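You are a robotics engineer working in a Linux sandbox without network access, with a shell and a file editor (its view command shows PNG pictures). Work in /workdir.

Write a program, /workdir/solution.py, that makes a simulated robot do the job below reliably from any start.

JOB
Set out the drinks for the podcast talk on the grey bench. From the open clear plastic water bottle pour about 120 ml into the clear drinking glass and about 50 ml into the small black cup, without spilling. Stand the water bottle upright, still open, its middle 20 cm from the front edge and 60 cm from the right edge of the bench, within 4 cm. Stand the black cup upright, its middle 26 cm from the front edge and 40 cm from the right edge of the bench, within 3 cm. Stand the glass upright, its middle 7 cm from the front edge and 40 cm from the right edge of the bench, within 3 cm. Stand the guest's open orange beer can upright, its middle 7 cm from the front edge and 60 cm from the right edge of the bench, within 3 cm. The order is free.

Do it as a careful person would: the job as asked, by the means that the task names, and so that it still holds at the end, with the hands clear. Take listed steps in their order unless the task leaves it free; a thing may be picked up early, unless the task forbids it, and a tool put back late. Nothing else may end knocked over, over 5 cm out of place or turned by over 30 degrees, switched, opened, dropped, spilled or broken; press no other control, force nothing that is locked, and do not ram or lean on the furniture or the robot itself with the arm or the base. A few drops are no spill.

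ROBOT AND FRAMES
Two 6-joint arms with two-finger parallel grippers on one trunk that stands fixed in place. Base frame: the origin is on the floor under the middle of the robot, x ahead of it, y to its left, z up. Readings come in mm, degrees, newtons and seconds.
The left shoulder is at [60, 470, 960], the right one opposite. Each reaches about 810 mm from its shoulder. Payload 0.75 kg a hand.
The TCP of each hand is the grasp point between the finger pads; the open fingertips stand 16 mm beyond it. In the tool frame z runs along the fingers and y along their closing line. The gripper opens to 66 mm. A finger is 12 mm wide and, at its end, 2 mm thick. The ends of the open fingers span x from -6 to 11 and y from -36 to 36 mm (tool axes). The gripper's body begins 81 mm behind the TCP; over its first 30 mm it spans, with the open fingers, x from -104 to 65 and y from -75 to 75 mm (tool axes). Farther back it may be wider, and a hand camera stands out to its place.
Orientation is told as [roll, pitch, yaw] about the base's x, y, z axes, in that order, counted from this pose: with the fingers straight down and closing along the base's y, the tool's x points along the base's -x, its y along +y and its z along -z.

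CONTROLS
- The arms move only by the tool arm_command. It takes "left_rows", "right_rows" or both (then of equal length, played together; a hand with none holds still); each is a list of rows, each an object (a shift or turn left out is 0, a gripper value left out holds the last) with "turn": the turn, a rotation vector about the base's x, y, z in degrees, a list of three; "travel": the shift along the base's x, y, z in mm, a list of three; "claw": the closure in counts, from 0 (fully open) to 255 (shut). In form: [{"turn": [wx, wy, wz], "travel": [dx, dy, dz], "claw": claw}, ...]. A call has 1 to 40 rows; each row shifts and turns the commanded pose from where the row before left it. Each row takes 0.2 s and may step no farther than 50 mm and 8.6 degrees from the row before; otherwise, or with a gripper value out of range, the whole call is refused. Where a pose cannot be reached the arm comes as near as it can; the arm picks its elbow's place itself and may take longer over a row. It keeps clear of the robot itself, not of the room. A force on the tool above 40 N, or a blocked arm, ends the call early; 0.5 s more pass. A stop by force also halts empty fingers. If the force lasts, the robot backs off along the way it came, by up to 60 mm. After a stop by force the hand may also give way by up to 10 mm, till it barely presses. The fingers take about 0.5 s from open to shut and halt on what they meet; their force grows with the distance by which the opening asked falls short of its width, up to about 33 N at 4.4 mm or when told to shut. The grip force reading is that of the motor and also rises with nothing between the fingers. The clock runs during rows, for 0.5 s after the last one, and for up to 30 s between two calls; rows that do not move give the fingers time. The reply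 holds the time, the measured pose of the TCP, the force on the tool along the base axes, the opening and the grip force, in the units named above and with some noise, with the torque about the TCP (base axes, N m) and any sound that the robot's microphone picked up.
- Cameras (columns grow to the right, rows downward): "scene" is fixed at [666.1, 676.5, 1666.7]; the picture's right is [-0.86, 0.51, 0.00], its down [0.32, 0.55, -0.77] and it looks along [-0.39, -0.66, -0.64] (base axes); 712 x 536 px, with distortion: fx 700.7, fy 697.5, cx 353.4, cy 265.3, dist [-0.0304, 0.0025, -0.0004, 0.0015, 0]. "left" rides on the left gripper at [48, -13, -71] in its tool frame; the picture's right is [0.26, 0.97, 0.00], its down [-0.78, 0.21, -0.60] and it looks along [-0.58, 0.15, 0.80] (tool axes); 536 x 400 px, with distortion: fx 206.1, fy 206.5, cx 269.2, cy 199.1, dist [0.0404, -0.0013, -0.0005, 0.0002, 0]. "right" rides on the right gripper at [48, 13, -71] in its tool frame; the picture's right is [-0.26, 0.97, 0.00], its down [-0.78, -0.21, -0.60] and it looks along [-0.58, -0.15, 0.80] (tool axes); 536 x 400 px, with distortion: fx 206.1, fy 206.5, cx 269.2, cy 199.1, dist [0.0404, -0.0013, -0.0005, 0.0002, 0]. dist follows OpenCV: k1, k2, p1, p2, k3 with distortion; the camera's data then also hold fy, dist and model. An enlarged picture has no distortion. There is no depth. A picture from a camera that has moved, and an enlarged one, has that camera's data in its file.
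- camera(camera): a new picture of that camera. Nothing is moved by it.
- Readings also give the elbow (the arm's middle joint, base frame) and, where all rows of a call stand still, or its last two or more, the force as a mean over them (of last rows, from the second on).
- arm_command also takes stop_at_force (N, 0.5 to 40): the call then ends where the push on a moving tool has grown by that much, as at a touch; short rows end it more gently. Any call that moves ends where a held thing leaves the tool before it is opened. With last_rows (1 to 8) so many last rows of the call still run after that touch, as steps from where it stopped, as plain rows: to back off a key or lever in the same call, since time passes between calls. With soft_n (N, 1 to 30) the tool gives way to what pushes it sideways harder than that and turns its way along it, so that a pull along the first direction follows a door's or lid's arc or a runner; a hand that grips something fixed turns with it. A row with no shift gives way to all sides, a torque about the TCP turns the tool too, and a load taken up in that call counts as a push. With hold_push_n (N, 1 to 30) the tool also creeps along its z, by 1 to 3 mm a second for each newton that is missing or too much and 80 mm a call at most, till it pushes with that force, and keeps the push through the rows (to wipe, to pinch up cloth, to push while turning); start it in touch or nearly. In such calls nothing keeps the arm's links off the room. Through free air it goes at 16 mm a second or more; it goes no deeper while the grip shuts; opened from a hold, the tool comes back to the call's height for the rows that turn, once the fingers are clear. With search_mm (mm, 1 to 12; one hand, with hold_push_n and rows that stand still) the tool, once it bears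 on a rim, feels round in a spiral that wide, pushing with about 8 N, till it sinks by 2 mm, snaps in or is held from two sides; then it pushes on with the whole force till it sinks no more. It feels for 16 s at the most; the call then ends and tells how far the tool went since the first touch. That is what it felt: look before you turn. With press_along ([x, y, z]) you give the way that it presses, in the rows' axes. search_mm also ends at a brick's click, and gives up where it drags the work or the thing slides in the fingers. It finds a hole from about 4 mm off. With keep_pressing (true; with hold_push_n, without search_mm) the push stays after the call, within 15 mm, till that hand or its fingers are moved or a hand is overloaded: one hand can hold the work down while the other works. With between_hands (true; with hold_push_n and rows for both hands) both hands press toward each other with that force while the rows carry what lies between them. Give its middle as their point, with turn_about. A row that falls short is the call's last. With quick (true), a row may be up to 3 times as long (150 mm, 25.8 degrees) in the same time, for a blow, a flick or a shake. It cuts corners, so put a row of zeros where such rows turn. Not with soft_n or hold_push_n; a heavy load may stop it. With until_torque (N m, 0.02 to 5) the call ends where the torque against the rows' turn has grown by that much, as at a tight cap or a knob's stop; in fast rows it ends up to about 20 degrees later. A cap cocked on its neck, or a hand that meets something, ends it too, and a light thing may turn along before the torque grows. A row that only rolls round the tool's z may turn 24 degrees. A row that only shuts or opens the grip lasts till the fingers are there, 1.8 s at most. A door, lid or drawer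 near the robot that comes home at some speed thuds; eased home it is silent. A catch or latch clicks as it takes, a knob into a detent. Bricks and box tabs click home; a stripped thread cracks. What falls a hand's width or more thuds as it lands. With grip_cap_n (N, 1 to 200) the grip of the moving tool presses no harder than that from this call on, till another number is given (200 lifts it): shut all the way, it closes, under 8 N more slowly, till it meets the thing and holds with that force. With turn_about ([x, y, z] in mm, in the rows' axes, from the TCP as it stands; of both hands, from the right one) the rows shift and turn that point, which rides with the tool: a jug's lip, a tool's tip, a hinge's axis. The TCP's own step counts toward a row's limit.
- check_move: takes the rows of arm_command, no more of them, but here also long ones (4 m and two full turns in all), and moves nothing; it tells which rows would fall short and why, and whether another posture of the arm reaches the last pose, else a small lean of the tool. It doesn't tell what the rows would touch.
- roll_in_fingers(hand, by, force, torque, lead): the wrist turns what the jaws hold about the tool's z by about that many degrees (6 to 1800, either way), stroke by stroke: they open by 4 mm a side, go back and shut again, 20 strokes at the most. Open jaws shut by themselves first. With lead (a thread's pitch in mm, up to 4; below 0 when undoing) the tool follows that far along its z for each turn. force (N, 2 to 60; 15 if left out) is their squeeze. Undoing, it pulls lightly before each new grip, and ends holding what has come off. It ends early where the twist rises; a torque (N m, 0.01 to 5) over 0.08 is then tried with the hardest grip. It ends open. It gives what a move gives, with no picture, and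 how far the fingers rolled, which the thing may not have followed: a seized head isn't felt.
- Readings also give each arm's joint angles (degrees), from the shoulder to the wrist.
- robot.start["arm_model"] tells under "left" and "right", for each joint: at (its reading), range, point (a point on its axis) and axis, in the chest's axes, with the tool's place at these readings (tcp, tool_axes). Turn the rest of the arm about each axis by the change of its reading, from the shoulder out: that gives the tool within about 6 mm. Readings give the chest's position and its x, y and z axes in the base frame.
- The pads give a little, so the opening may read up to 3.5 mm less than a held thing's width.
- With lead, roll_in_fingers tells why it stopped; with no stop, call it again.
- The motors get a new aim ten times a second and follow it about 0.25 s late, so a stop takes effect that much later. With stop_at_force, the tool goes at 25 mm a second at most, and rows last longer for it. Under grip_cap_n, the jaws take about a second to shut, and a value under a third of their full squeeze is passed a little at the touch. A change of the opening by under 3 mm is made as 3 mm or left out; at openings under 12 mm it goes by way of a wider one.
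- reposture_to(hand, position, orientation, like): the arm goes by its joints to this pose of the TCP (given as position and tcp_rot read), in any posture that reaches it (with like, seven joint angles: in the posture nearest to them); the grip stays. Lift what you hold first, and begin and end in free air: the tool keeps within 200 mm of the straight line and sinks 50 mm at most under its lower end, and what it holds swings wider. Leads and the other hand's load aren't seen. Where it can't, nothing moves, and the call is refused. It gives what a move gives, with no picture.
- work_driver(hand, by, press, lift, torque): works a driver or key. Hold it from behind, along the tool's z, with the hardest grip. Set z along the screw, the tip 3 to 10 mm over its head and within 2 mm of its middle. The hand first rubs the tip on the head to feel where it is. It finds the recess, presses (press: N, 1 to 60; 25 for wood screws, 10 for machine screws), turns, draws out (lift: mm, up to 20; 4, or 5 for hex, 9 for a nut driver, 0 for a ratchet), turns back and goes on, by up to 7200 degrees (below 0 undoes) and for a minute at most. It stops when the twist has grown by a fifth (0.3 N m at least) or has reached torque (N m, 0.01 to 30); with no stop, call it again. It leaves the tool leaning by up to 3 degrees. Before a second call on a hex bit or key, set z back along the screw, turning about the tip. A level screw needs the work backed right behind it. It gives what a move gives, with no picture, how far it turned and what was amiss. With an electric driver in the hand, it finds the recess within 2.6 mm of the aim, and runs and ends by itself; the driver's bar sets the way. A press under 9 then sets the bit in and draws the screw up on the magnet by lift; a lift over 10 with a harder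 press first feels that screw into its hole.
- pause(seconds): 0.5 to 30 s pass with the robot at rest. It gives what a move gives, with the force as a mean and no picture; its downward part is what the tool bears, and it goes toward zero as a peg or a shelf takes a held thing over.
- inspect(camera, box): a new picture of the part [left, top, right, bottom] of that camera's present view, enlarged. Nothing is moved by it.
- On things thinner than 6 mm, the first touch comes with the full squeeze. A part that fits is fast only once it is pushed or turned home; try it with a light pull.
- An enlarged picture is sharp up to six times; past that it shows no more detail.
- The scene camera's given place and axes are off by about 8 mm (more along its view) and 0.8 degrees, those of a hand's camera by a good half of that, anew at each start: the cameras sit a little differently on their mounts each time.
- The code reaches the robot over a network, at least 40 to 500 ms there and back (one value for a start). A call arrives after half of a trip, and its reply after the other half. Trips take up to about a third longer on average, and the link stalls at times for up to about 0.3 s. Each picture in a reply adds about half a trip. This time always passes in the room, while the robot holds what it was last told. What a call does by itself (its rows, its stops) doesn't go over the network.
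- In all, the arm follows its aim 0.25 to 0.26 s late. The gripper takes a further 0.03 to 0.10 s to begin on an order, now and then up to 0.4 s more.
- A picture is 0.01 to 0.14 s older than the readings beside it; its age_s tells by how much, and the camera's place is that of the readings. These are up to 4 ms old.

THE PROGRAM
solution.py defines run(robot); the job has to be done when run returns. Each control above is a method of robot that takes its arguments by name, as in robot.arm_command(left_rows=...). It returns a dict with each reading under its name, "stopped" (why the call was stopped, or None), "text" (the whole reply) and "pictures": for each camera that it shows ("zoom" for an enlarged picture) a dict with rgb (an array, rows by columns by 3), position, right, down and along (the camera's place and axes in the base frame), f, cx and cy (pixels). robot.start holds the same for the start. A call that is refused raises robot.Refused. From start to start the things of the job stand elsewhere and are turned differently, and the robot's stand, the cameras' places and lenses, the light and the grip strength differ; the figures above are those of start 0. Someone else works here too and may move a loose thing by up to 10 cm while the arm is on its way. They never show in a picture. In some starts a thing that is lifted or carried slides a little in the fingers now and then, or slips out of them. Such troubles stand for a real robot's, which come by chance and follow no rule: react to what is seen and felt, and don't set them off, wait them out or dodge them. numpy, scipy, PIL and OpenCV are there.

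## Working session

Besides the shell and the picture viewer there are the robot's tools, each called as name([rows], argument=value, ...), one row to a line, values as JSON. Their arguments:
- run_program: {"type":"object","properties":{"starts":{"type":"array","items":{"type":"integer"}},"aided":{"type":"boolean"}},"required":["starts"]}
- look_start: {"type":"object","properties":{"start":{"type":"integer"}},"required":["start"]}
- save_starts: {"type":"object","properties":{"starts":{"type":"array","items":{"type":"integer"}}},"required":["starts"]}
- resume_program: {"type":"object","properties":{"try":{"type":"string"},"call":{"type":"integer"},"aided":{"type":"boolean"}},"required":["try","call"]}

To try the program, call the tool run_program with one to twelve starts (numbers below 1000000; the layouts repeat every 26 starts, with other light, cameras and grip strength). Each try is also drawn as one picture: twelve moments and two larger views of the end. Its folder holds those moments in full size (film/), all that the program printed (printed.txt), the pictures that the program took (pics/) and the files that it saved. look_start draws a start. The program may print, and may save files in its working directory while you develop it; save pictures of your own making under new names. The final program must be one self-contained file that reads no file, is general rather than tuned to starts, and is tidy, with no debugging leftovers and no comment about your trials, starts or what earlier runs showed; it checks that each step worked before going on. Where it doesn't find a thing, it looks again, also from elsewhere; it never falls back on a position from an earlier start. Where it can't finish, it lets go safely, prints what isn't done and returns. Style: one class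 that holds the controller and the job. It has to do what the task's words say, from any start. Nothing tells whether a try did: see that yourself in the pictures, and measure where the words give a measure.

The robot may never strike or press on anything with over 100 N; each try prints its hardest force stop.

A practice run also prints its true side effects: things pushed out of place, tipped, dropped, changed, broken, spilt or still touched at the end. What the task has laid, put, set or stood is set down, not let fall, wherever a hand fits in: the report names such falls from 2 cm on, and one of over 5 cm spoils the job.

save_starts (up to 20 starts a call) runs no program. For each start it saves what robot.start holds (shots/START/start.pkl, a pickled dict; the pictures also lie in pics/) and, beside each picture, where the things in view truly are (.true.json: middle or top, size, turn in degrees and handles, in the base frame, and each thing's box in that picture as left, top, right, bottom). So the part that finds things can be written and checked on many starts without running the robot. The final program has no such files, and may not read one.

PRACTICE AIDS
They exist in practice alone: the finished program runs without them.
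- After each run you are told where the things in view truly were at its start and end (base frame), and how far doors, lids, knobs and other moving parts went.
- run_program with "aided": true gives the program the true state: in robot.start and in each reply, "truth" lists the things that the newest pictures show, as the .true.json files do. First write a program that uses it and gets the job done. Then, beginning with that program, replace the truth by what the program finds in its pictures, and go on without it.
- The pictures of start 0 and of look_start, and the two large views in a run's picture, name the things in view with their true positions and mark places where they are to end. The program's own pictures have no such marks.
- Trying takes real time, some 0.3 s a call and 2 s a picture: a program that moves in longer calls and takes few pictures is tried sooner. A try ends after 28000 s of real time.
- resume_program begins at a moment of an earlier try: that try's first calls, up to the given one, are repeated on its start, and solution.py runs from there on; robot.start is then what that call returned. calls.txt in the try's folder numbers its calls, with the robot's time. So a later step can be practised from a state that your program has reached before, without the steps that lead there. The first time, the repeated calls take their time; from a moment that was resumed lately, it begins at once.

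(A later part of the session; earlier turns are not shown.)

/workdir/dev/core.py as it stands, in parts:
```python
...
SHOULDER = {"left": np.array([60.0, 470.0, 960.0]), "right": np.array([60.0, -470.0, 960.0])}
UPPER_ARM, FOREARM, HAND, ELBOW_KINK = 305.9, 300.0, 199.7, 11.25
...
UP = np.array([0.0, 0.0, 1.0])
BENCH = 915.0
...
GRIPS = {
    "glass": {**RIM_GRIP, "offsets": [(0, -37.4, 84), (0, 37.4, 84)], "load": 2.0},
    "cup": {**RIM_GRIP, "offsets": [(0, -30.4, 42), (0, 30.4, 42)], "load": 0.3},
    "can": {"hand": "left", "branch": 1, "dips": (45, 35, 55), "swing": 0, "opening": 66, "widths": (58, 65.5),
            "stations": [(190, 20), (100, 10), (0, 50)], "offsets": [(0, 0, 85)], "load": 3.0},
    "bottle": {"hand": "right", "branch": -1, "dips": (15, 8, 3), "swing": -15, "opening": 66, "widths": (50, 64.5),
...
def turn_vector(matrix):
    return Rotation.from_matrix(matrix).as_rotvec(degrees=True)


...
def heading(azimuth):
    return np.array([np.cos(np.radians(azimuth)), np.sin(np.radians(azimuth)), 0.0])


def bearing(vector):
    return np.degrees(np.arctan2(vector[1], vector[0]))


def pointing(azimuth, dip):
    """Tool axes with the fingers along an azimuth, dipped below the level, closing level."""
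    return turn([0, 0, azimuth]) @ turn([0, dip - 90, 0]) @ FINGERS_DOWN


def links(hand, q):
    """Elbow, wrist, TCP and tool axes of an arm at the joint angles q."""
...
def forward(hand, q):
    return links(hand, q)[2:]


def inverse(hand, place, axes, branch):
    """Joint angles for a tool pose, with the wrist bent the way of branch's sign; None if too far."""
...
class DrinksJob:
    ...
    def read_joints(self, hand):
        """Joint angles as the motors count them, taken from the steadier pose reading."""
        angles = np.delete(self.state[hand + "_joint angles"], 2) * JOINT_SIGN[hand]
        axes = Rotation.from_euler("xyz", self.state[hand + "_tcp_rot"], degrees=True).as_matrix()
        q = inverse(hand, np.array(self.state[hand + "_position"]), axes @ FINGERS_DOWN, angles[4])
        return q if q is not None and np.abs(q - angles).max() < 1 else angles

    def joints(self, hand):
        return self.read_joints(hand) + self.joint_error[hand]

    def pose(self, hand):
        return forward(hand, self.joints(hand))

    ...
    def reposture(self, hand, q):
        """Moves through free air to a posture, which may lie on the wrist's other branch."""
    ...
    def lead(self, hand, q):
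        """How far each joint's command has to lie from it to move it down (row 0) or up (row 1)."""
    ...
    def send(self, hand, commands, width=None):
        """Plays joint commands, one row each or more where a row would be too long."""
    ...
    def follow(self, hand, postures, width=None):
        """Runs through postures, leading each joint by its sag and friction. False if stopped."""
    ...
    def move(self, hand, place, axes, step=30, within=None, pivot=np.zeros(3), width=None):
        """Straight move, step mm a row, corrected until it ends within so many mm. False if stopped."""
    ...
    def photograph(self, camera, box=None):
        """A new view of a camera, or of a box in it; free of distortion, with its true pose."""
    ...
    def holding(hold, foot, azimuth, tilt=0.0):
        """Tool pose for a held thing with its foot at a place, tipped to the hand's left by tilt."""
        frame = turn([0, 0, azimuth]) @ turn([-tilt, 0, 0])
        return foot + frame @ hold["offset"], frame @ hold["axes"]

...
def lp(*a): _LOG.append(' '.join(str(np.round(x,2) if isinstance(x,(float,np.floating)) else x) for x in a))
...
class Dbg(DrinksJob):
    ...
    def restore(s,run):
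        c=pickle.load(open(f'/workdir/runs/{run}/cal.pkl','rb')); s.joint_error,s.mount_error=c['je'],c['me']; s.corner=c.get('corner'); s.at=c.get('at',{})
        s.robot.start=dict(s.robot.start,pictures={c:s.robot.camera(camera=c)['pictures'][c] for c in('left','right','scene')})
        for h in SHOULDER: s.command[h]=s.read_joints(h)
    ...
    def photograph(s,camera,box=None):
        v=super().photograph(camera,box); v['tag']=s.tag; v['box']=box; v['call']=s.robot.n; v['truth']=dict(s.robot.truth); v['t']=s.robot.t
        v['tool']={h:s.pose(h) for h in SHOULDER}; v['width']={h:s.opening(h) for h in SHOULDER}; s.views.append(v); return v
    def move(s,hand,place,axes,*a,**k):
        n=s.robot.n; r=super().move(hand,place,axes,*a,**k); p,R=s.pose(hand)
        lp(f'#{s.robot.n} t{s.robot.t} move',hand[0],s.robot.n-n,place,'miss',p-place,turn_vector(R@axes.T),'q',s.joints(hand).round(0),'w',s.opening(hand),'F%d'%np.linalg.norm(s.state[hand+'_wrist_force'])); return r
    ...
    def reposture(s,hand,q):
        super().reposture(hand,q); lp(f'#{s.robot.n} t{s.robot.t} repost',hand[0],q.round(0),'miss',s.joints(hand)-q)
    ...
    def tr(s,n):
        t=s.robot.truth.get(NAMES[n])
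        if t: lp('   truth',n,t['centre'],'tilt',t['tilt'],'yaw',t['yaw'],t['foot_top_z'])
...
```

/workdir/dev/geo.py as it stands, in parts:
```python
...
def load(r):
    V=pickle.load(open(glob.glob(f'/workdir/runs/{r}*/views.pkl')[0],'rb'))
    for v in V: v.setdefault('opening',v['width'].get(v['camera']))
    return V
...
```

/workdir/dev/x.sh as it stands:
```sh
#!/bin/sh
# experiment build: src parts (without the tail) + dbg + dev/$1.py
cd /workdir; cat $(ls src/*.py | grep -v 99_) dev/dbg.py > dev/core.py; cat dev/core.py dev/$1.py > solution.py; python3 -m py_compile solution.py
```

```bash
cd /workdir && python3 dev/truth.py; cat runs/023_start30/log.txt | cut -c1-220 | tail -30; cat runs/024_start30/log.txt | cut -c1-220 | tail -40
```

```text
 0 o[0 0] B(572,53) R732/637 L660/637 G(508,-100) R581/404 C(386,-22) R554/559 K(335,279) R798/558 L335/558  cam [ 666  676 1667]
 1 o[   0 -100] B(544,53) R643/567 L708/714 G(606,-164) R584/345 C(331,-69) R405/519 K(459,255) R742/476 L508/644  cam [ 342  675 1850]
 2 o[ -50 -100] B(545,-5) R568/530 L721/685 G(560,-157) R498/302 C(316,-96) R343/472 K(460,110) R594/447 L578/622  cam [ 225  616 1879]
 3 o[   0 -100] B(591,19) R658/567 L765/714 G(612,-133) R601/345 C(479,-192) R455/519 K(433,126) R621/476 L580/644  cam [-287 -509 1274]
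 4 o[0 0] B(622,48) R764/637 L703/637 G(569,-159) R596/404 C(402,-166) R458/559 K(408,256) R805/558 L409/558  cam [ 404  673 1802]
 5 o[0 0] B(526,-39) R635/637 L690/637 G(559,-173) R581/404 C(436,-202) R462/559 K(327,229) R748/558 L360/558  cam [ 125  576 1823]
 6 o[-50 -50] B(622,-49) R632/566 L765/644 G(601,-194) R541/333 C(468,-201) R420/492 K(392,192) R674/489 L433/577  cam [-111 1096 1733]
 7 o[ 50 -50] B(590,-39) R694/638 L806/708 G(550,-194) R585/413 C(399,-201) R446/583 K(351,287) R785/547 L413/627  cam [ 892 -481 1654]
 8 o[0 0] B(601,-53) R683/637 L752/637 G(439,-184) R475/404 C(315,-85) R462/559 K(380,178) R723/558 L433/558  cam [-280 -320 1460]
 9 o[1 1] B(611,-138) R645/638 L820/637 G(633,-269) R609/405 C(509,-251) R501/561 K(468,115) R715/559 L541/557  cam [ 654  599 1849]
10 o[0 0] B(552,12) R689/637 L672/637 G(598,-145) R629/404 C(410,-163) R466/559 K(364,99) R645/558 L480/558  cam [ -32  581 1702]
11 o[-50 -50] B(519,-1) R586/566 L662/644 G(480,-93) R494/333 C(372,-101) R413/492 K(471,288) R795/489 L429/577  cam [-189 -375 1700]
12 o[   0 -100] B(520,45) R620/567 L698/714 G(617,-193) R584/345 C(469,-205) R441/519 K(351,159) R604/476 L504/644  cam [ 362 -563 1830]
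13 o[-50 -50] B(576,-10) R621/566 L706/644 G(438,-113) R449/333 C(337,-24) R456/492 K(376,295) R763/489 L348/577  cam [ 681 -506 1626]
14 o[-50 -50] B(566,-1) R619/566 L692/644 G(602,-116) R578/333 C(327,-97) R389/492 K(330,130) R592/489 L448/577  cam [ 792 -506 1570]
15 o[   0 -150] B(556,-64) R558/536 L845/755 G(568,-196) R523/323 C(386,-128) R378/504 K(472,244) R698/439 L558/689  cam [ 914  -75 1907]
16 o[-50 -50] B(520,-18) R574/566 L676/644 G(475,-168) R444/333 C(352,-89) R410/492 K(356,224) R689/489 L385/577  cam [-306 -373 1572]
17 o[  0 -50] B(533,24) R649/601 L685/675 G(553,-113) R581/372 C(357,-103) R434/537 K(440,206) R732/516 L493/600  cam [ 862 -219 1860]
18 o[-50 -50] B(610,-10) R647/566 L729/644 G(621,-125) R590/333 C(381,-135) R393/492 K(403,302) R779/489 L365/577  cam [ 620 -539 1684]
19 o[ 50 -50] B(609,-51) R704/638 L828/708 G(493,-169) R544/413 C(368,-209) R416/583 K(345,180) R687/547 L477/627  cam [ -57 1094 2277]
20 o[-50 -50] B(518,31) R608/566 L637/644 G(578,-190) R521/333 C(359,-135) R378/492 K(329,165) R625/489 L417/577  cam [ 302  664 1840]
21 o[-50 -50] B(530,10) R601/566 L661/644 G(560,-88) R559/333 C(358,-175) R349/492 K(418,298) R781/489 L380/577  cam [ -27  593 1757]
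22 o[ -50 -100] B(588,31) R624/530 L720/685 G(522,-151) R467/302 C(335,-36) R403/472 K(358,129) R557/447 L506/622  cam [-114 -127 2276]
23 o[0 0] B(543,22) R689/637 L659/637 G(525,-88) R602/404 C(367,-219) R397/559 K(396,264) R807/558 L394/558  cam [-157 -324 1653]
24 o[0 0] B(574,52) R733/637 L663/637 G(538,-137) R583/404 C(379,-120) R474/559 K(369,106) R654/558 L477/558  cam [ 657  719 1670]
25 o[0 0] B(588,-24) R691/637 L723/637 G(548,-155) R581/404 C(328,-65) R486/559 K(463,141) R732/558 L520/558  cam [ 622  719 1621]
   truth bottle [624.0, 50.0, 1030.0] tilt 1 yaw -151.0 [922.0, 1137.0]
True
STOPPED 22 stopped in row 3 (right hand): the force on the tool passed its limit at 40 N (the readings are from after the stop); the commanded pose is now the measured one
#22 t266.9 move r 1 [ 624.3   41.6 1031.3] miss [  3.9   5.3 -24.4] [-1.   1.   0.2] q [ 47.  56.  44.  74. -21. -72.] w 57.8 F19
STOPPED 23 stopped in row 4 (right hand): the force on the tool passed its limit at 40 N (the readings are from after the stop); the commanded pose is now the measured one
#23 t268.6 move r 1 [ 616.9   34.9 1031.3] miss [  9.   11.9 -27.2] [-1.2  0.8 -0. ] q [ 48.  56.  45.  73. -21. -70.] w 57.8 F19
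STOPPED 24 stopped in row 4 (right hand): the force on the tool passed its limit at 40 N (the readings are from after the stop); the commanded pose is now the measured one
#24 t270.2 move r 1 [ 605.8   24.8 1031.3] miss [ 19.2  20.5 -26.8] [-1.1  0.8 -0.1] q [ 48.  56.  46.  71. -22. -69.] w 57.8 F14
STOPPED 25 stopped in row 4 (right hand): the force on the tool passed its limit at 40 N (the readings are from after the stop); the commanded pose is now the measured one
#25 t271.7 move r 1 [ 594.7   14.8 1031.3] miss [ 27.8  26.9 -25.6] [-1.1  1.2 -0.4] q [ 48.  54.  48.  70. -22. -68.] w 57.8 F21
STOPPED 26 stopped in row 4 (right hand): the force on the tool passed its limit at 40 N (the readings are from after the stop); the commanded pose is now the measured one
#26 t273.3 move r 1 [ 579.9    1.3 1031.3] miss [ 38.6  36.8 -24.5] [-0.9  0.9 -0.5] q [ 48.  53.  51.  66. -23. -63.] w 57.8 F22
STOPPED 27 stopped in row 4 (right hand): the force on the tool passed its limit at 40 N (the readings are from after the stop); the commanded pose is now the measured one
#27 t274.9 move r 1 [ 557.7  -18.9 1031.3] miss [ 55.5  52.4 -26.8] [-0.3  0.3 -0.3] q [ 48.  51.  56.  59. -24. -56.] w 57.8 F24
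STOPPED 28 stopped in row 4 (right hand): the force on the tool passed its limit at 40 N (the readings are from after the stop); the commanded pose is now the measured one
#28 t276.5 move r 1 [ 579.9    1.3 1031.3] miss [ 31.4  28.9 -26.9] [-0.5  0.4 -0.5] q [ 48.  50.  57.  58. -25. -55.] w 57.8 F16
STOPPED 29 stopped in row 4 (right hand): the force on the tool passed its limit at 40 N (the readings are from after the stop); the commanded pose is now the measured one
#29 t278.1 move r 1 [ 594.7   14.8 1031.3] miss [ 14.5  12.9 -25.9] [-0.3 -0.1 -0.4] q [ 48.  49.  59.  56. -25. -52.] w 57.8 F23
#30 t279.9 move r 1 [ 609.5   28.2 1031.3] miss [ 5.7  4.1 -1.4] [-0.2 -0.4 -0.5] q [ 48.  50.  54.  64. -23. -62.] w 57.8 F29
#31 t281.6 move r 1 [ 631.7   48.4 1031.3] miss [ 2.2  1.1 20.4] [ 0.8 -1.4 -0.4] q [ 47.  57.  36.  86. -20. -85.] w 57.8 F21
STOPPED 32 stopped in row 4 (right hand): the force on the tool passed its limit at 40 N (the readings are from after the stop); the commanded pose is now the measured one
#32 t283.2 move r 1 [ 557.7  -18.9 1031.3] miss [75.8 66.4 -0.4] [-0.4 -0.3 -0.7] q [ 47.  57.  39.  82. -21. -81.] w 57.8 F17
#33 t284.9 move r 1 [ 633.9   46.9 1016.3] miss [ 1.4 -1.1 17.7] [ 1.2 -1.4  0.1] q [ 47.  57.  40.  76. -21. -74.] w 57.8 F12
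#34 t288.0 move r 1 [ 633.9   46.9 1001.3] miss [-1.4 -1.4 19.9] [ 1.1 -1.3 -0.2] q [ 47.  57.  42.  71. -22. -68.] w 57.8 F3
#35 grip r 66 -> 66.1 0.0 [ 632.1   45.9 1020.7]
#36 t293.5 move r 1 [ 632.1   45.9 1092.7] miss [-1.8 -0.9 20.7] [ 1.3 -1.5  0.2] q [  47.   55.   30.  102.  -21. -103.] w 66.1 F4
#37 t296.1 move r 1 [ 542.5    1.5 1078.1] miss [-2.7 -2.2 33.3] [ 1.9 -2.  -0.3] q [ 52.  29.  78.  57. -31. -53.] w 66.1 F21
#38 t297.8 move r 1 [ 461.9  -38.4 1115.2] miss [-3.3 -2.5 24.7] [ 1.4 -1.8  0.2] q [ 57.  12.  98.  58. -36. -53.] w 66.1 F16
PUT bottle [631.3  45.5 915. ]
   truth bottle [632.0, 48.0, 1021.0] tilt 0 yaw -152.0 [915.0, 1128.0]
STOPPED 9 stopped in row 2 (right hand): the force on the tool passed its limit at 40 N (the readings are from after the stop); the commanded pose is now the measured one
  phase1 False [ 47.2  56.7  42.1  75.5 -20.5 -73.1] F [-10.3  -9.8   1.9] 14.34 [ 631.3   47.  1018.2] lag [0. 0. 0. 0. 0. 0.]
STOPPED 10 stopped in row 3 (right hand): the force on the tool passed its limit at 40 N (the readings are from after the stop); the commanded pose is now the measured one
  phase0 False [ 47.3  56.7  40.8  77.6 -21.  -75.8] F [-0.7  0.8  1.3] 1.68 [ 631.6   47.3 1027.1] lag [0. 0. 0. 0. 0. 0.]
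  phase1 True [ 47.3  55.8  45.3  74.  -20.9 -72.1] F [ 19.9  19.8 -13.6] 31.19 [ 627.5   44.3 1004.8] lag [ 0.  -2.5 -0.  -0.1 -0.2  0. ]
STOPPED 12 stopped in row 5 (right hand): the force on the tool passed its limit at 40 N (the readings are from after the stop); the commanded pose is now the measured one
stairs False [ 47.2  55.8  44.3  72.8 -20.9 -70.6] F [-8.1 -7.3  1.8] 11.05 [ 629.    45.  1014.9] lag [0. 0. 0. 0. 0. 0.]
STOPPED 13 stopped in row 4 (right hand): the force on the tool passed its limit at 40 N (the readings are from after the stop); the commanded pose is now the measured one
stairs False [ 47.3  55.7  44.5  70.1 -21.5 -67.8] F [-13.2 -10.4   0.6] 16.82 [ 628.9   44.6 1017.5] lag [0. 0. 0. 0. 0. 0.]
STOPPED 14 stopped in row 11 (right hand): the force on the tool passed its limit at 40 N (the readings are from after the stop); the commanded pose is now the measured one
stairs False [ 47.3  55.8  43.2  70.1 -21.8 -67.7] F [-13.2 -11.    0. ] 17.18 [ 630.1   44.9 1028.5] lag [0. 0. 0. 0. 0. 0.]
STOPPED 15 stopped in row 3 (right hand): the force on the tool passed its limit at 40 N (the readings are from after the stop); the commanded pose is now the measured one
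#15 t285.6 move r 1 [ 528.1  -45.8 1031. ] miss [ 97.8  86.3 -25.6] [ 0.3 -0.2 -0.7] q [ 47.  55.  48.  65. -23. -62.] w 57.8 F23
out [ 47.4  55.1  48.   65.  -23.1 -61.9] F [-18.2 -15.3   1.8] 23.84 [ 625.9   40.5 1005.4] lag [0. 0. 0. 0. 0. 0.]
STOPPED 16 stopped in row 4 (right hand): the force on the tool passed its limit at 40 N (the readings are from after the stop); the commanded pose is now the measured one
#16 t287.2 move r 1 [ 550.3  -25.6 1031. ] miss [ 65.7  56.9 -26.2] [ 0.7 -0.4 -0.5] q [ 47.  51.  56.  56. -25. -52.] w 57.8 F24
out [ 47.4  51.4  55.6  56.3 -25.  -52.4] F [-18.7 -15.7  -0.2] 24.42 [ 616.    31.3 1004.8] lag [0. 0. 0. 0. 0. 0.]
STOPPED 17 stopped in row 4 (right hand): the force on the tool passed its limit at 40 N (the readings are from after the stop); the commanded pose is now the measured one
#17 t288.8 move r 1 [ 531.8  -42.4 1031. ] miss [ 72.3  62.7 -26.5] [ 0.6 -0.2 -0.7] q [ 48.  48.  63.  51. -27. -47.] w 57.8 F24
in [ 47.6  47.5  63.   51.5 -27.2 -46.8] F [-18.3 -15.9   0.6] 24.25 [ 604.    20.3 1004.5] lag [0. 0. 0. 0. 0. 0.]
STOPPED 18 stopped in row 4 (right hand): the force on the tool passed its limit at 40 N (the readings are from after the stop); the commanded pose is now the measured one
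#18 t290.4 move r 1 [ 568.8   -8.8 1031. ] miss [ 27.6  22.4 -26.6] [ 0.2 -0.2 -0.7] q [ 48.  45.  67.  49. -29. -44.] w 57.8 F23
out [ 47.8  45.4  67.1  49.3 -28.6 -44.4] F [-17.3 -16.1  -0.4] 23.64 [ 596.4   13.6 1004.4] lag [0. 0. 0. 0. 0. 0.]
STOPPED 19 stopped in row 5 (right hand): the force on the tool passed its limit at 40 N (the readings are from after the stop); the commanded pose is now the measured one
#19 t292.1 move r 1 [ 554.   -22.2 1031. ] miss [ 24.5  23.2 -17.8] [ 0.2 -1.1 -0.9] q [ 48.  41.  75.  46. -32. -40.] w 57.8 F20
in [ 48.4  40.6  74.9  45.5 -31.7 -40.4] F [-15.1 -13.9  -1.8] 20.6 [ 578.4    0.9 1013.2] lag [0. 0. 0. 0. 0. 0.]
#20 t293.4 move r 1 [ 583.6    4.7 1031. ] miss [ 5.  -0.5 24.9] [ 1.5 -1.7 -0.4] q [ 48.  39.  70.  51. -27. -47.] w 57.8 F11
out [ 47.6  39.1  69.6  51.  -27.1 -46.8] F [  0.    1.4 -11.5] 11.58 [ 588.6    4.2 1055.9] lag [ 0.1 -3.2  0.7 -0.6 -0.4  0.8]
#21 t294.8 move r 1 [ 568.8   -8.8 1031. ] miss [ 4.2  0.3 17.5] [ 1.1 -1.6 -0.7] q [ 48.  36.  77.  47. -30. -42.] w 57.8 F27
in [ 48.1  35.8  77.   46.8 -30.2 -41.9] F [18.3 18.7 -8.5] 27.51 [ 573.    -8.5 1048.5] lag [ 0.3 -3.2  1.7 -1.5 -0.8  1.6]
#22 t296.1 move r 1 [ 594.7   14.8 1031. ] miss [ 2.6  0.3 12.9] [ 0.8 -1.1 -0.2] q [ 48.  43.  65.  54. -26. -50.] w 57.8 F22
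out [ 47.6  42.7  64.8  54.1 -25.7 -50.5] F [-16.9 -15.5  -0.6] 22.94 [ 597.3   15.  1043.9] lag [ 0.1 -0.2  0.3 -0.4 -0.2  0.5]
STOPPED 23 stopped in row 2 (right hand): the force on the tool passed its limit at 40 N (the readings are from after the stop); the commanded pose is now the measured one
#23 t297.7 move r 1 [ 579.9    1.3 1031. ] miss [  6.5   5.1 -18.9] [-0.8  0.8 -0.1] q [ 48.  42.  71.  50. -28. -45.] w 57.8 F17
in [ 47.9  41.7  71.4  49.5 -27.7 -44.9] F [-13.9 -10.5  -1.5] 17.48 [ 586.4    6.4 1012.1] lag [0. 0. 0. 0. 0. 0.]
#24 t299.1 move r 1 [ 603.5   22.8 1031. ] miss [-0.3 -0.3 14.4] [ 0.9 -0.9 -0.1] q [ 48.  45.  61.  58. -24. -55.] w 57.8 F23
out [ 47.7  44.8  60.6  58.1 -24.4 -54.6] F [-17.9 -15.3  -0.5] 23.55 [ 603.2   22.5 1045.4] lag [ 0.   0.5 -0.1 -0.5 -0.   0.5]
STOPPED 25 stopped in row 2 (right hand): the force on the tool passed its limit at 40 N (the readings are from after the stop); the commanded pose is now the measured one
#25 t300.6 move r 1 [ 591.    11.4 1031. ] miss [  6.4   5.9 -14.4] [-0.6  0.7 -0.1] q [ 48.  45.  65.  54. -26. -50.] w 57.8 F18
in [ 47.8  44.6  65.2  54.3 -25.6 -50.2] F [-13.9 -12.1  -2.2] 18.56 [ 597.3   17.3 1016.6] lag [0. 0. 0. 0. 0. 0.]
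```

View /workdir/start0/pics/000_scene.png

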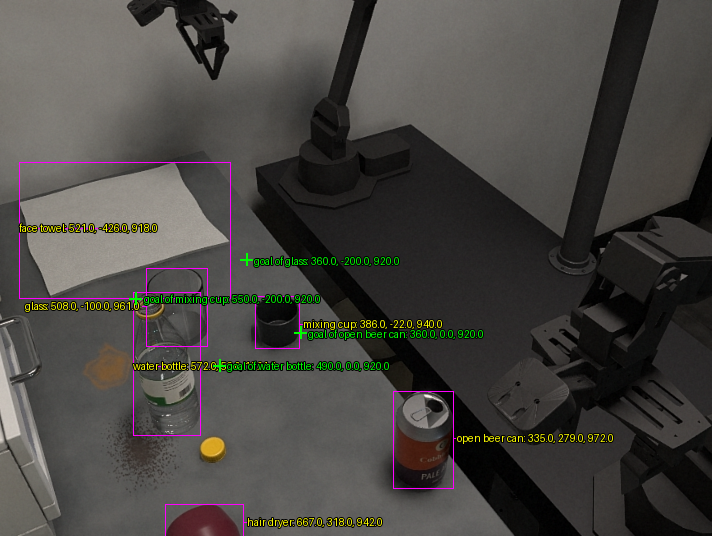

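```bash
cd /workdir && cat > dev/e16.py <<'EOF'
def body(d):
    d.restore('023_start30'); h='right'; b=np.array([629,47,BENCH])
    d.reposture(h,d.joints(h))
    hold={**GRIPS['bottle'],'name':'bottle','offset':np.array([3,0,89.]),'axes':pointing(0,3)}; az=bearing(b-SHOULDER[h])-15; u=heading(az+15)
    R=[]
    def tau():
        q=d.read_joints(h); p,A=forward(h,q); w=np.r_[d.state['right_wrist_force'],d.state['right_wrist_torque']]
        J=np.array([np.r_[(forward(h,q+s)[0]-p)/1000,np.radians(turn_vector(forward(h,q+s)[1]@A.T))] for s in np.eye(6)*0.0573])*1000
        return -J@w
    def rep(t):
        F=np.array(d.state['right_wrist_force']); lag=d.command[h]-d.read_joints(h); T=tau(); R.append((t,d.read_joints(h),lag,T,F))
        lp(t,'q',d.joints(h)[1:3],'z%.0f'%d.pose(h)[0][2],'Fr%.0f Fz%.0f'%(F@u,F[2]),'lag',np.round(lag[1:3],2).tolist(),'tau',np.round(T[1:3],2).tolist())
    def go(dq2,dq3,rows,t):
        C=[]; c=d.command[h]; A=forward(h,c)[1]
        for k in range(1,rows+1):
            q=c+np.array([0,dq2,dq3,0,0,0])*k/rows; w=links(h,q)[1]; C.append(inverse(h,w+A[:,2]*HAND,A,-1))
        r=d.send(h,C); rep(t+('' if r else ' STOP'))
        if not r: d.reposture(h,d.joints(h)); rep('sync')
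    rep('0')
    for i in range(10): go(-.6,-.1,2,'lift')
    for i in range(6): go(.5,0,2,'shoulder back')
    for i in range(8): go(0,.4,2,'elbow')
    for i in range(8): go(-.6,0,2,'shoulder')
    for i in range(8): go(-.5,.8,2,'both')
    for i in range(4): go(-2,3.2,4,'both1')
    for i in range(2): go(-4,6.4,4,'both2')
    pickle.dump(R,open('R.pkl','wb'))
EOF
sh dev/x.sh e16
```

```text
(no output)
```

resume_program(try="023_start30", call=163, aided=true)

```text
start 30: the program ran to its end; ended at 332 s after 51 calls; force stops 1, the hardest at 40 N; side effects: water bottle is still touched; picture: runs/025_start30/film.png
truly, at the start (base frame, mm): water bottle middle [622.0, 48.0, 1021.0], turned -151.0 degrees; glass middle [569.0, -159.0, 961.0], turned 9.0 degrees; mixing cup middle [402.0, -166.0, 940.0], turned 85.0 degrees; open beer can middle [408.0, 256.0, 972.0], turned 44.0 degrees; face towel middle [521.0, -426.0, 918.0], its own corners [[366.0, -267.0, 918.0], [363.0, -570.0, 921.0], [667.0, -578.0, 918.0], [669.0, -276.0, 918.0]], 100% lying open; green spray bottle trigger middle [678.0, 524.0, 1105.0], turned to -0.0 degrees (shut 0.0, open 20.0); green spray bottle middle [647.0, 513.0, 1032.0], turned -160.0 degrees; hair dryer middle [667.0, 318.0, 942.0], turned -90.0 degrees
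truly, at the end (base frame, mm): water bottle middle [564.0, -13.0, 1022.0], turned -151.0 degrees; glass middle [374.0, -194.0, 961.0], turned 14.0 degrees; mixing cup middle [553.0, -206.0, 940.0], turned 71.0 degrees; open beer can middle [408.0, 256.0, 972.0], turned 44.0 degrees; lid middle [550.0, 130.0, 921.0], turned -90.0 degrees; UV steriliser door middle [741.0, 15.0, 1046.0], turned to -0.0 degrees (shut 0.0, open 88.0); UV steriliser power key middle [748.0, -105.0, 943.0], slid to -0.0 (shut 0.0, open 2.0); UV steriliser middle [860.0, 15.0, 1015.0], turned -90.0 degrees; hair dryer switch middle [662.0, 278.0, 968.0], slid to 0.0 (shut 0.0, open 12.0); hair dryer middle [667.0, 318.0, 942.0], turned -90.0 degrees; stock cabinet top drawer middle [541.0, -295.0, 765.0], slid to 0.0 (shut 0.0, open 430.0); face towel middle [521.0, -426.0, 918.0], its own corners [[366.0, -267.0, 918.0], [363.0, -570.0, 921.0], [667.0, -578.0, 918.0], [669.0, -276.0, 918.0]], 100% lying open; towel warmer door middle [742.0, -395.0, 1062.0], turned to -0.0 degrees (shut 0.0, open 88.0)
truly, parts that move: green spray bottle trigger turns from 0 (shut) to 20 (open) degrees: -0 at the start, -0 to -0 on the way, -0 at the end; UV steriliser door turns from 0 (shut) to 88 (open) degrees: -0 at the start, -0 to -0 on the way, -0 at the end; UV steriliser power key slides from 0 (shut) to 2 (open) mm: -0 at the start, -0 to -0 on the way, -0 at the end; hair dryer switch slides from 0 (shut) to 12 (open) mm: 0 at the start, 0 to 0 on the way, 0 at the end; stock cabinet top drawer slides from 0 (shut) to 430 (open) mm: 0 at the start, 0 to 0 on the way, 0 at the end; towel warmer door turns from 0 (shut) to 88 (open) degrees: -0 at the start, -0 to -0 on the way, -0 at the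 end
```

```bash
cd /workdir && cat runs/025_start30/log.txt | cut -c1-150
```

```text
#4 t266.2 repost r [ 48.  57.  45.  68. -22. -65.] miss [-0.   0.   0.1 -0.6  0.1  0.5]
0 q [56.7 45.1] z1004 Fr-7 Fz6 lag [-0.0, -0.06] tau [4.83, 2.38]
lift q [56.7 44.9] z1004 Fr-3 Fz4 lag [-0.6, 0.05] tau [3.41, 2.03]
lift q [56.6 44.8] z1004 Fr10 Fz-0 lag [-1.1, 0.03] tau [-0.42, 0.87]
lift q [56.3 44.9] z1004 Fr4 Fz-0 lag [-1.43, -0.16] tau [-0.05, 0.57]
lift q [56.2 44.6] z1004 Fr-1 Fz-2 lag [-1.9, -0.01] tau [-1.09, -0.65]
lift q [56.  44.7] z1004 Fr11 Fz-6 lag [-2.36, -0.12] tau [-4.73, -1.68]
lift q [55.9 44.5] z1004 Fr22 Fz-10 lag [-2.81, -0.09] tau [-8.67, -3.12]
lift q [55.6 44.7] z1004 Fr19 Fz-11 lag [-3.17, -0.39] tau [-8.68, -3.35]
lift q [55.4 44.6] z1004 Fr16 Fz-11 lag [-3.54, -0.41] tau [-9.11, -3.99]
lift q [55.1 45. ] z1005 Fr18 Fz-14 lag [-3.81, -0.84] tau [-11.45, -5.22]
lift q [54.9 45. ] z1005 Fr23 Fz-16 lag [-4.25, -0.92] tau [-12.84, -5.6]
shoulder back q [54.9 44.9] z1005 Fr6 Fz-9 lag [-3.73, -0.85] tau [-7.29, -4.0]
shoulder back q [54.9 44.8] z1008 Fr-1 Fz-6 lag [-3.2, -0.73] tau [-4.88, -3.24]
shoulder back q [54.8 44.8] z1011 Fr5 Fz-5 lag [-2.64, -0.72] tau [-3.87, -1.88]
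shoulder back q [54.8 44.7] z1012 Fr-11 Fz1 lag [-2.18, -0.65] tau [1.08, -0.53]
shoulder back q [54.9 44.6] z1015 Fr10 Fz-3 lag [-1.69, -0.6] tau [-2.72, -0.7]
shoulder back q [54.8 44.9] z1016 Fr8 Fz-1 lag [-1.16, -0.82] tau [-1.58, -0.2]
elbow q [54.8 44.9] z1016 Fr6 Fz0 lag [-1.17, -0.51] tau [-0.18, 0.53]
elbow q [54.8 45.1] z1015 Fr7 Fz-1 lag [-1.17, -0.27] tau [-1.25, -0.12]
elbow q [54.8 45.5] z1014 Fr5 Fz0 lag [-1.16, -0.28] tau [-0.17, 0.39]
elbow q [54.8 46. ] z1010 Fr7 Fz-1 lag [-1.18, -0.38] tau [-1.47, -0.22]
elbow q [54.9 46.5] z1008 Fr7 Fz0 lag [-1.22, -0.42] tau [-0.11, 0.6]
elbow q [54.9 46.6] z1007 Fr-7 Fz3 lag [-1.21, -0.15] tau [2.43, 0.71]
elbow q [55. 47.] z1005 Fr7 Fz0 lag [-1.3, -0.13] tau [-0.36, 0.42]
elbow q [54.9 47.3] z1005 Fr12 Fz-0 lag [-1.23, -0.11] tau [-0.93, 0.61]
shoulder q [54.8 47.4] z1004 Fr6 Fz-3 lag [-1.75, -0.16] tau [-2.07, -0.63]
shoulder q [54.7 47.2] z1004 Fr1 Fz-2 lag [-2.26, 0.04] tau [-1.42, -0.68]
shoulder q [54.6 47.1] z1004 Fr9 Fz-6 lag [-2.73, 0.11] tau [-4.95, -2.01]
shoulder q [54.4 47.2] z1004 Fr4 Fz-6 lag [-3.15, 0.07] tau [-4.59, -2.36]
shoulder q [54.3 47.2] z1004 Fr17 Fz-11 lag [-3.6, 0.08] tau [-8.7, -3.52]
shoulder q [54.  47.3] z1004 Fr23 Fz-14 lag [-3.97, -0.05] tau [-11.69, -4.68]
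shoulder q [53.8 47.3] z1004 Fr26 Fz-16 lag [-4.38, -0.06] tau [-13.09, -5.29]
shoulder q [53.6 47.3] z1005 Fr21 Fz-16 lag [-4.73, -0.1] tau [-13.19, -5.9]
both q [53.4 47.6] z1005 Fr26 Fz-17 lag [-5.03, 0.4] tau [-13.69, -5.6]
STOPPED 38 stopped in row 2 (right hand): the force on the tool passed its limit at 40 N (the readings are from after the stop); the commanded pose is
both STOP q [53.  48.3] z1004 Fr-13 Fz2 lag [0.0, 0.0] tau [1.78, -0.43]
#39 t312.9 repost r [ 48.  53.  48.  84. -21. -82.] miss [-0.   0.  -0.   0.1  0.  -0.1]
sync q [53.  48.3] z1004 Fr-5 Fz6 lag [-0.02, 0.05] tau [5.07, 2.63]
both q [52.9 48.7] z1004 Fr15 Fz3 lag [-0.43, 0.48] tau [1.55, 2.8]
both q [52.6 49.2] z1004 Fr17 Fz3 lag [-0.61, 0.76] tau [1.49, 3.03]
both q [52.3 49.9] z1004 Fr20 Fz2 lag [-0.76, 0.87] tau [0.54, 2.83]
both q [51.9 50.5] z1004 Fr21 Fz2 lag [-0.95, 1.08] tau [0.56, 3.04]
both q [51.3 51.7] z1004 Fr21 Fz2 lag [-0.8, 0.67] tau [0.69, 3.14]
both q [50.7 52.8] z1004 Fr20 Fz3 lag [-0.72, 0.37] tau [1.34, 3.51]
both1 q [49.2 55.5] z1004 Fr21 Fz1 lag [-1.21, 0.87] tau [-0.25, 2.8]
both1 q [47.4 58.7] z1004 Fr21 Fz0 lag [-1.41, 0.82] tau [-0.69, 2.63]
both1 q [45.7 61.9] z1004 Fr21 Fz-1 lag [-1.72, 0.83] tau [-1.2, 2.38]
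both1 q [43.8 65.4] z1004 Fr21 Fz0 lag [-1.78, 0.54] tau [-0.54, 3.13]
both2 q [39.9 72.2] z1005 Fr23 Fz-1 lag [-1.95, 0.09] tau [-1.5, 3.03]
both2 q [36.4 78.5] z1004 Fr23 Fz-4 lag [-2.42, 0.24] tau [-3.46, 2.03]
```

```bash
cd /workdir && cat > dev/e17.py <<'EOF'
def body(d):
    d.restore('023_start30'); h='right'; d.at['bottle']=b=np.array([629,47,BENCH]); d.load[h]=3.
    d.reposture(h,d.joints(h))
    d.hold=hold={**GRIPS['bottle'],'name':'bottle','offset':np.array([3,0,89.]),'axes':pointing(0,3)}; az=bearing(b-SHOULDER[h])-15; u=heading(az+15)
    def rep(t):
        F=np.array(d.state['right_wrist_force']); lp(t,d.joints(h),'Fr%.0f Fz%.0f'%(F@u,F[2]),d.pose(h)[0],'lag',d.command[h]-d.read_joints(h),'fr',d.friction[h][:,1:3].ravel(),d.state['stopped']); d.tr('bottle')
    P=lambda k,z:d.holding(hold,b+u*k+UP*z,az)
    d.move(h,*P(0,50),step=5); rep('lift')
    d.photograph('scene')
    q=inverse(h,*P(-75,50),-1); d.reposture(h,q+d.lead(h,q).mean(0)); rep('repost'); d.photograph('scene')
    d.move(h,*P(-75,40),step=5); rep('hold')
    d.move(h,*P(0,30),step=10); rep('out')
    # one big stair
    q0=d.joints(h); A=d.pose(h)[1]; q1=inverse(h,*P(-75,40),-1)
    lev=lambda q:inverse(h,links(h,q)[1]+A[:,2]*HAND,A,-1)
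    top=q0.copy(); top[1]=q1[1]-1; top[2]-=1
    r=d.follow(h,[lev(q0+(top-q0)*k) for k in np.linspace(0,1,16)[1:]]); rep(f'up {r}'); d.photograph('scene')
    top=d.joints(h); r=d.follow(h,[lev(top+(q1-top)*k) for k in np.linspace(0,1,16)[1:]]); rep(f'down {r}'); d.photograph('scene')
    if not r: d.reposture(h,d.joints(h))
    for k in (-60,-45,-30,-15):
        d.move(h,*P(k,35),step=10); rep('out'); r=d.move(h,*P(k-25,35),step=2.5); rep(f'slow in {r}')
        if not r: d.reposture(h,d.joints(h))
EOF
sh dev/x.sh e17
```

```text
(no output)
```

resume_program(try="023_start30", call=163, aided=true)

```text
start 30: the program ran to its end; ended at 301 s after 27 calls; force stops 11, the hardest at 40 N; side effects: water bottle is still touched; picture: runs/026_start30/film.png
truly, at the start (base frame, mm): water bottle middle [622.0, 48.0, 1021.0], turned -151.0 degrees; glass middle [569.0, -159.0, 961.0], turned 9.0 degrees; mixing cup middle [402.0, -166.0, 940.0], turned 85.0 degrees; open beer can middle [408.0, 256.0, 972.0], turned 44.0 degrees; face towel middle [521.0, -426.0, 918.0], its own corners [[366.0, -267.0, 918.0], [363.0, -570.0, 921.0], [667.0, -578.0, 918.0], [669.0, -276.0, 918.0]], 100% lying open; green spray bottle trigger middle [678.0, 524.0, 1105.0], turned to -0.0 degrees (shut 0.0, open 20.0); green spray bottle middle [647.0, 513.0, 1032.0], turned -160.0 degrees; hair dryer middle [667.0, 318.0, 942.0], turned -90.0 degrees
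truly, at the end (base frame, mm): water bottle middle [613.0, 35.0, 1022.0], turned -151.0 degrees; glass middle [374.0, -194.0, 961.0], turned 14.0 degrees; mixing cup middle [553.0, -206.0, 940.0], turned 71.0 degrees; open beer can middle [408.0, 256.0, 972.0], turned 44.0 degrees; UV steriliser door middle [741.0, 15.0, 1046.0], turned to -0.0 degrees (shut 0.0, open 88.0); lid middle [550.0, 130.0, 921.0], turned -90.0 degrees; hair dryer switch middle [662.0, 278.0, 968.0], slid to 0.0 (shut 0.0, open 12.0); UV steriliser middle [860.0, 15.0, 1015.0], turned -90.0 degrees; hair dryer middle [667.0, 318.0, 942.0], turned -90.0 degrees; hair dryer cord middle [925.0, 263.0, 933.0]; stock cabinet top drawer middle [541.0, -295.0, 765.0], slid to 0.0 (shut 0.0, open 430.0)
truly, parts that move: green spray bottle trigger turns from 0 (shut) to 20 (open) degrees: -0 at the start, -0 to -0 on the way, -0 at the end; UV steriliser door turns from 0 (shut) to 88 (open) degrees: -0 at the start, -0 to -0 on the way, -0 at the end; UV steriliser power key slides from 0 (shut) to 2 (open) mm: -0 at the start, -0 to -0 on the way, -0 at the end; hair dryer switch slides from 0 (shut) to 12 (open) mm: 0 at the start, 0 to 0 on the way, 0 at the end; stock cabinet top drawer slides from 0 (shut) to 430 (open) mm: 0 at the start, 0 to 0 on the way, 0 at the end
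```

```bash
cd /workdir && cat runs/026_start30/log.txt | grep -v ' move r' | cut -c1-190
```

```text
#4 t266.2 repost r [ 48.  57.  45.  68. -22. -65.] miss [-0.   0.   0.1 -0.6  0.1  0.5]
lift [ 47.2  57.   36.1  92.5 -20.  -91.1] Fr6 Fz-15 [ 633.7   49.4 1043.7] lag [-0.1 -5.1 -0.7 -1.3  0.2  1. ] fr [-0.6  0.5  0.   0. ] None
   truth bottle [630.0, 50.0, 1062.0] tilt 1 yaw -151.0 [955.0, 1169.0]
STOPPED 7 stopped (right hand): the force on the tool passed its limit at 40 N (the readings are from after the stop); the commanded pose is now the measured one
#7 t271.6 repost r [ 48.  34.  73.  52. -27. -48.] miss [ -0.8  23.  -34.2  35.9   6.8 -37.9]
repost [ 47.2  56.7  39.2  87.9 -20.4 -85.8] Fr-18 Fz4 [ 633.1   46.6 1026.7] lag [  0.8 -23.   34.2 -35.9  -6.8  37.9] fr [-0.6  0.5  0.   0. ] stopped (right hand): the force on the tool p
   truth bottle [629.0, 47.0, 1044.0] tilt 2 yaw -151.0 [937.0, 1152.0]
TEXT 9 right hand out of reach, approached as far as the arm can: row 1 (row 1: the arm is stretched; short by 17.0 mm and 0.0 degrees)
hold [  47.1   67.3   17.7  117.8  -22.6 -117.1] Fr-7 Fz3 [ 644.1   59.5 1027.2] lag [0. 0. 0. 0. 0. 0.] fr [-0.6  0.5  0.   0. ] None
   truth bottle [641.0, 62.0, 1045.0] tilt 3 yaw -151.0 [937.0, 1153.0]
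STOPPED 10 stopped in row 3 (right hand): the force on the tool passed its limit at 40 N (the readings are from after the stop); the commanded pose is now the measured one
out [  47.2   65.6   25.1  105.9  -20.5 -104.7] Fr-16 Fz8 [ 642.6   59.9 1004.1] lag [0. 0. 0. 0. 0. 0.] fr [-0.6  0.5  0.   0. ] stopped in row 3 (right hand): the force on the tool passed 
   truth bottle [638.0, 61.0, 1022.0] tilt 2 yaw -151.0 [915.0, 1130.0]
STOPPED 11 stopped in row 7 (right hand): the force on the tool passed its limit at 40 N (the readings are from after the stop); the commanded pose is now the measured one
TEXT 11 right hand out of reach, approached as far as the arm can: row 6 (row 6: the arm is stretched; short by 11.0 mm and 0.0 degrees)
up False [  47.1   65.9   15.1  130.6  -26.7 -131.3] Fr-2 Fz-1 [ 640.5   55.1 1045.3] lag [0. 0. 0. 0. 0. 0.] fr [-0.6  0.5  0.   0. ] stopped in row 7 (right hand): the force on the tool pa
   truth bottle [638.0, 57.0, 1063.0] tilt 4 yaw -151.0 [954.0, 1172.0]
STOPPED 13 stopped in row 6 (right hand): the force on the tool passed its limit at 40 N (the readings are from after the stop); the commanded pose is now the measured one
down False [  47.3   66.1   18.3  122.2  -23.  -122.4] Fr-11 Fz4 [ 640.4   61.2 1033.3] lag [0. 0. 0. 0. 0. 0.] fr [-0.6  0.5  0.   0. ] stopped in row 6 (right hand): the force on the tool 
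   truth bottle [636.0, 63.0, 1052.0] tilt 2 yaw -150.0 [944.0, 1159.0]
#15 t281.8 repost r [  47.   66.   18.  122.  -23. -122.] miss [ 0.   0.8  0.6  0.1 -0.3  0.3]
STOPPED 16 stopped in row 4 (right hand): the force on the tool passed its limit at 40 N (the readings are from after the stop); the commanded pose is now the measured one
out [ 47.5  59.4  35.9 100.3 -20.1 -98.3] Fr-19 Fz4 [ 632.    54.2 1004. ] lag [0. 0. 0. 0. 0. 0.] fr [-0.6  0.5  0.   0. ] stopped in row 4 (right hand): the force on the tool passed its li
   truth bottle [626.0, 54.0, 1023.0] tilt 1 yaw -151.0 [916.0, 1130.0]
STOPPED 17 stopped in row 4 (right hand): the force on the tool passed its limit at 40 N (the readings are from after the stop); the commanded pose is now the measured one
slow in False [ 47.4  59.3  36.5  97.2 -19.3 -95. ] Fr3 Fz-1 [ 632.    54.9 1003.5] lag [0. 0. 0. 0. 0. 0.] fr [-0.6  0.5  0.   0. ] stopped in row 4 (right hand): the force on the tool pass
   truth bottle [626.0, 54.0, 1022.0] tilt 1 yaw -150.0 [915.0, 1129.0]
#18 t286.3 repost r [ 47.  59.  37.  97. -19. -95.] miss [-0.   0.  -0.1  0.9 -0.  -0.8]
STOPPED 19 stopped in row 5 (right hand): the force on the tool passed its limit at 40 N (the readings are from after the stop); the commanded pose is now the measured one
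out [ 47.4  53.1  49.   78.  -20.  -74.8] Fr-20 Fz3 [ 620.4   41.1 1004.7] lag [0. 0. 0. 0. 0. 0.] fr [-0.6  0.5  0.   0. ] stopped in row 5 (right hand): the force on the tool passed its li
   truth bottle [614.0, 40.0, 1023.0] tilt 1 yaw -150.0 [916.0, 1130.0]
STOPPED 20 stopped in row 4 (right hand): the force on the tool passed its limit at 40 N (the readings are from after the stop); the commanded pose is now the measured one
slow in False [ 47.4  53.2  49.3  75.6 -20.5 -72.3] Fr-8 Fz0 [ 620.9   40.2 1003.5] lag [0. 0. 0. 0. 0. 0.] fr [-0.6  0.5  0.   0. ] stopped in row 4 (right hand): the force on the tool pass
   truth bottle [614.0, 39.0, 1022.0] tilt 2 yaw -151.0 [915.0, 1130.0]
#21 t291.1 repost r [ 47.  53.  49.  76. -21. -72.] miss [ 0.   0.  -0.1  0.3 -0.1 -0.3]
STOPPED 22 stopped in row 4 (right hand): the force on the tool passed its limit at 40 N (the readings are from after the stop); the commanded pose is now the measured one
out [ 47.6  51.3  53.1  70.4 -21.7 -66.9] Fr-22 Fz3 [ 616.    35.  1003.8] lag [0. 0. 0. 0. 0. 0.] fr [-0.6  0.5  0.   0. ] stopped in row 4 (right hand): the force on the tool passed its li
   truth bottle [609.0, 34.0, 1022.0] tilt 2 yaw -151.0 [915.0, 1130.0]
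STOPPED 23 stopped in row 6 (right hand): the force on the tool passed its limit at 40 N (the readings are from after the stop); the commanded pose is now the measured one
slow in False [ 47.5  51.3  53.3  69.6 -21.8 -66.3] Fr-13 Fz-1 [ 616.3   34.5 1004.1] lag [0. 0. 0. 0. 0. 0.] fr [-0.6  0.5  0.   0. ] stopped in row 6 (right hand): the force on the tool pa
   truth bottle [609.0, 34.0, 1022.0] tilt 2 yaw -151.0 [915.0, 1130.0]
#24 t295.9 repost r [ 48.  51.  53.  70. -22. -66.] miss [ 0.   0.1 -0.1 -0.3 -0.   0.5]
out [ 47.5  51.5  49.6  71.7 -21.4 -68.9] Fr10 Fz-16 [ 620.2   38.  1029. ] lag [-0.2 -4.8 -1.8 -0.2  0.2 -0.3] fr [-0.8  0.1  0.   0. ] None
   truth bottle [613.0, 37.0, 1048.0] tilt 4 yaw -151.0 [939.0, 1156.0]
STOPPED 26 stopped in row 3 (right hand): the force on the tool passed its limit at 40 N (the readings are from after the stop); the commanded pose is now the measured one
slow in False [ 47.4  51.3  51.3  70.3 -21.7 -67.2] Fr-18 Fz-0 [ 619.4   35.6 1018.9] lag [0. 0. 0. 0. 0. 0.] fr [-0.8  0.1  0.   0. ] stopped in row 3 (right hand): the force on the tool pa
   truth bottle [612.0, 35.0, 1037.0] tilt 4 yaw -151.0 [929.0, 1146.0]
#27 t300.3 repost r [ 47.  51.  51.  70. -22. -67.] miss [-0.   1.   0.   0.9  0.1 -0.5]
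```

```bash
cd /workdir && cat > dev/e17.py <<'EOF'
def body(d):
    d.restore('023_start30'); h='right'; d.at['bottle']=b=np.array([629,47,BENCH]); d.load[h]=3.
    d.reposture(h,d.joints(h))
    d.hold=hold={**GRIPS['bottle'],'name':'bottle','offset':np.array([3,0,89.]),'axes':pointing(0,3)}; az=bearing(b-SHOULDER[h])-15; u=heading(az+15)
    def rep(t):
        F=np.array(d.state['right_wrist_force']); lp(t,d.joints(h),'Fr%.0f Fz%.0f'%(F@u,F[2]),d.pose(h)[0],'lag',d.command[h]-d.read_joints(h),'fr',d.friction[h][:,1:3].ravel(),bool(d.state['stopped'])); d.tr('bottle')
        if d.state['stopped']: d.reposture(h,d.joints(h))
    P=lambda k,z:d.holding(hold,b+u*k+UP*z,az); A=P(0,0)[1]
    lev=lambda q:inverse(h,links(h,q)[1]+A[:,2]*HAND,A,-1)
    def stair(k,rate):
        q0=d.joints(h); q1=inverse(h,*P(k,35),-1)
        q0[2]-=.2; top=q0.copy(); top[1]=q1[1]-.5; n=int(abs(top[1]-q0[1])/rate)+2
        r=d.follow(h,[lev(q0+(top-q0)*s) for s in np.linspace(0,1,n)]); rep(f'up {r}'); d.photograph('scene')
        top=d.joints(h); top[1]+=.2; q1[1]=max(q1[1],top[1]); n=int(abs(top[2]-q1[2])/rate/1.5)+2
        r=d.follow(h,[lev(top+(q1-top)*s) for s in np.linspace(0,1,n)]); rep(f'down {r}')
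    stair(-35,.7); stair(-85,1.)
    d.move(h,*P(0,20),step=10); rep('out'); stair(-85,1.5)
    d.move(h,*P(-25,20),step=10); rep('out'); stair(-85,2)
EOF
sh dev/x.sh e17
```

```text
(no output)
```

resume_program(try="023_start30", call=163, aided=true)

```text
start 30: the program ran to its end; ended at 304 s after 25 calls; force stops 7, the hardest at 40 N; side effects: water bottle tipped; water bottle is still touched; picture: runs/027_start30/film.png
truly, at the start (base frame, mm): water bottle middle [622.0, 48.0, 1021.0], turned -151.0 degrees; glass middle [569.0, -159.0, 961.0], turned 9.0 degrees; mixing cup middle [402.0, -166.0, 940.0], turned 85.0 degrees; open beer can middle [408.0, 256.0, 972.0], turned 44.0 degrees; face towel middle [521.0, -426.0, 918.0], its own corners [[366.0, -267.0, 918.0], [363.0, -570.0, 921.0], [667.0, -578.0, 918.0], [669.0, -276.0, 918.0]], 100% lying open; green spray bottle trigger middle [678.0, 524.0, 1105.0], turned to -0.0 degrees (shut 0.0, open 20.0); green spray bottle middle [647.0, 513.0, 1032.0], turned -160.0 degrees; hair dryer middle [667.0, 318.0, 942.0], turned -90.0 degrees
truly, at the end (base frame, mm): water bottle middle [572.0, 3.0, 1014.0], turned -154.0 degrees; glass middle [369.0, -199.0, 961.0], turned 21.0 degrees; mixing cup middle [553.0, -206.0, 940.0], turned 71.0 degrees; open beer can middle [408.0, 256.0, 972.0], turned 44.0 degrees; lid middle [550.0, 130.0, 921.0], turned -90.0 degrees; UV steriliser door middle [741.0, 15.0, 1046.0], turned to -0.0 degrees (shut 0.0, open 88.0); UV steriliser power key middle [748.0, -105.0, 943.0], slid to -0.0 (shut 0.0, open 2.0); hair dryer switch middle [662.0, 278.0, 968.0], slid to 0.0 (shut 0.0, open 12.0); UV steriliser middle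 [860.0, 15.0, 1015.0], turned -90.0 degrees; hair dryer middle [667.0, 318.0, 942.0], turned -90.0 degrees; stock cabinet top drawer middle [541.0, -295.0, 765.0], slid to 0.0 (shut 0.0, open 430.0); hair dryer cord middle [925.0, 263.0, 933.0]; towel warmer door middle [742.0, -395.0, 1062.0], turned to -0.0 degrees (shut 0.0, open 88.0)
truly, parts that move: green spray bottle trigger turns from 0 (shut) to 20 (open) degrees: -0 at the start, -0 to -0 on the way, -0 at the end; UV steriliser door turns from 0 (shut) to 88 (open) degrees: -0 at the start, -0 to -0 on the way, -0 at the end; UV steriliser power key slides from 0 (shut) to 2 (open) mm: -0 at the start, -0 to -0 on the way, -0 at the end; hair dryer switch slides from 0 (shut) to 12 (open) mm: 0 at the start, 0 to 0 on the way, 0 at the end; stock cabinet top drawer slides from 0 (shut) to 430 (open) mm: 0 at the start, 0 to 0 on the way, 0 at the end; towel warmer door turns from 0 (shut) to 88 (open) degrees: -0 at the start, -0 to -0 on the way, -0 at the end
```

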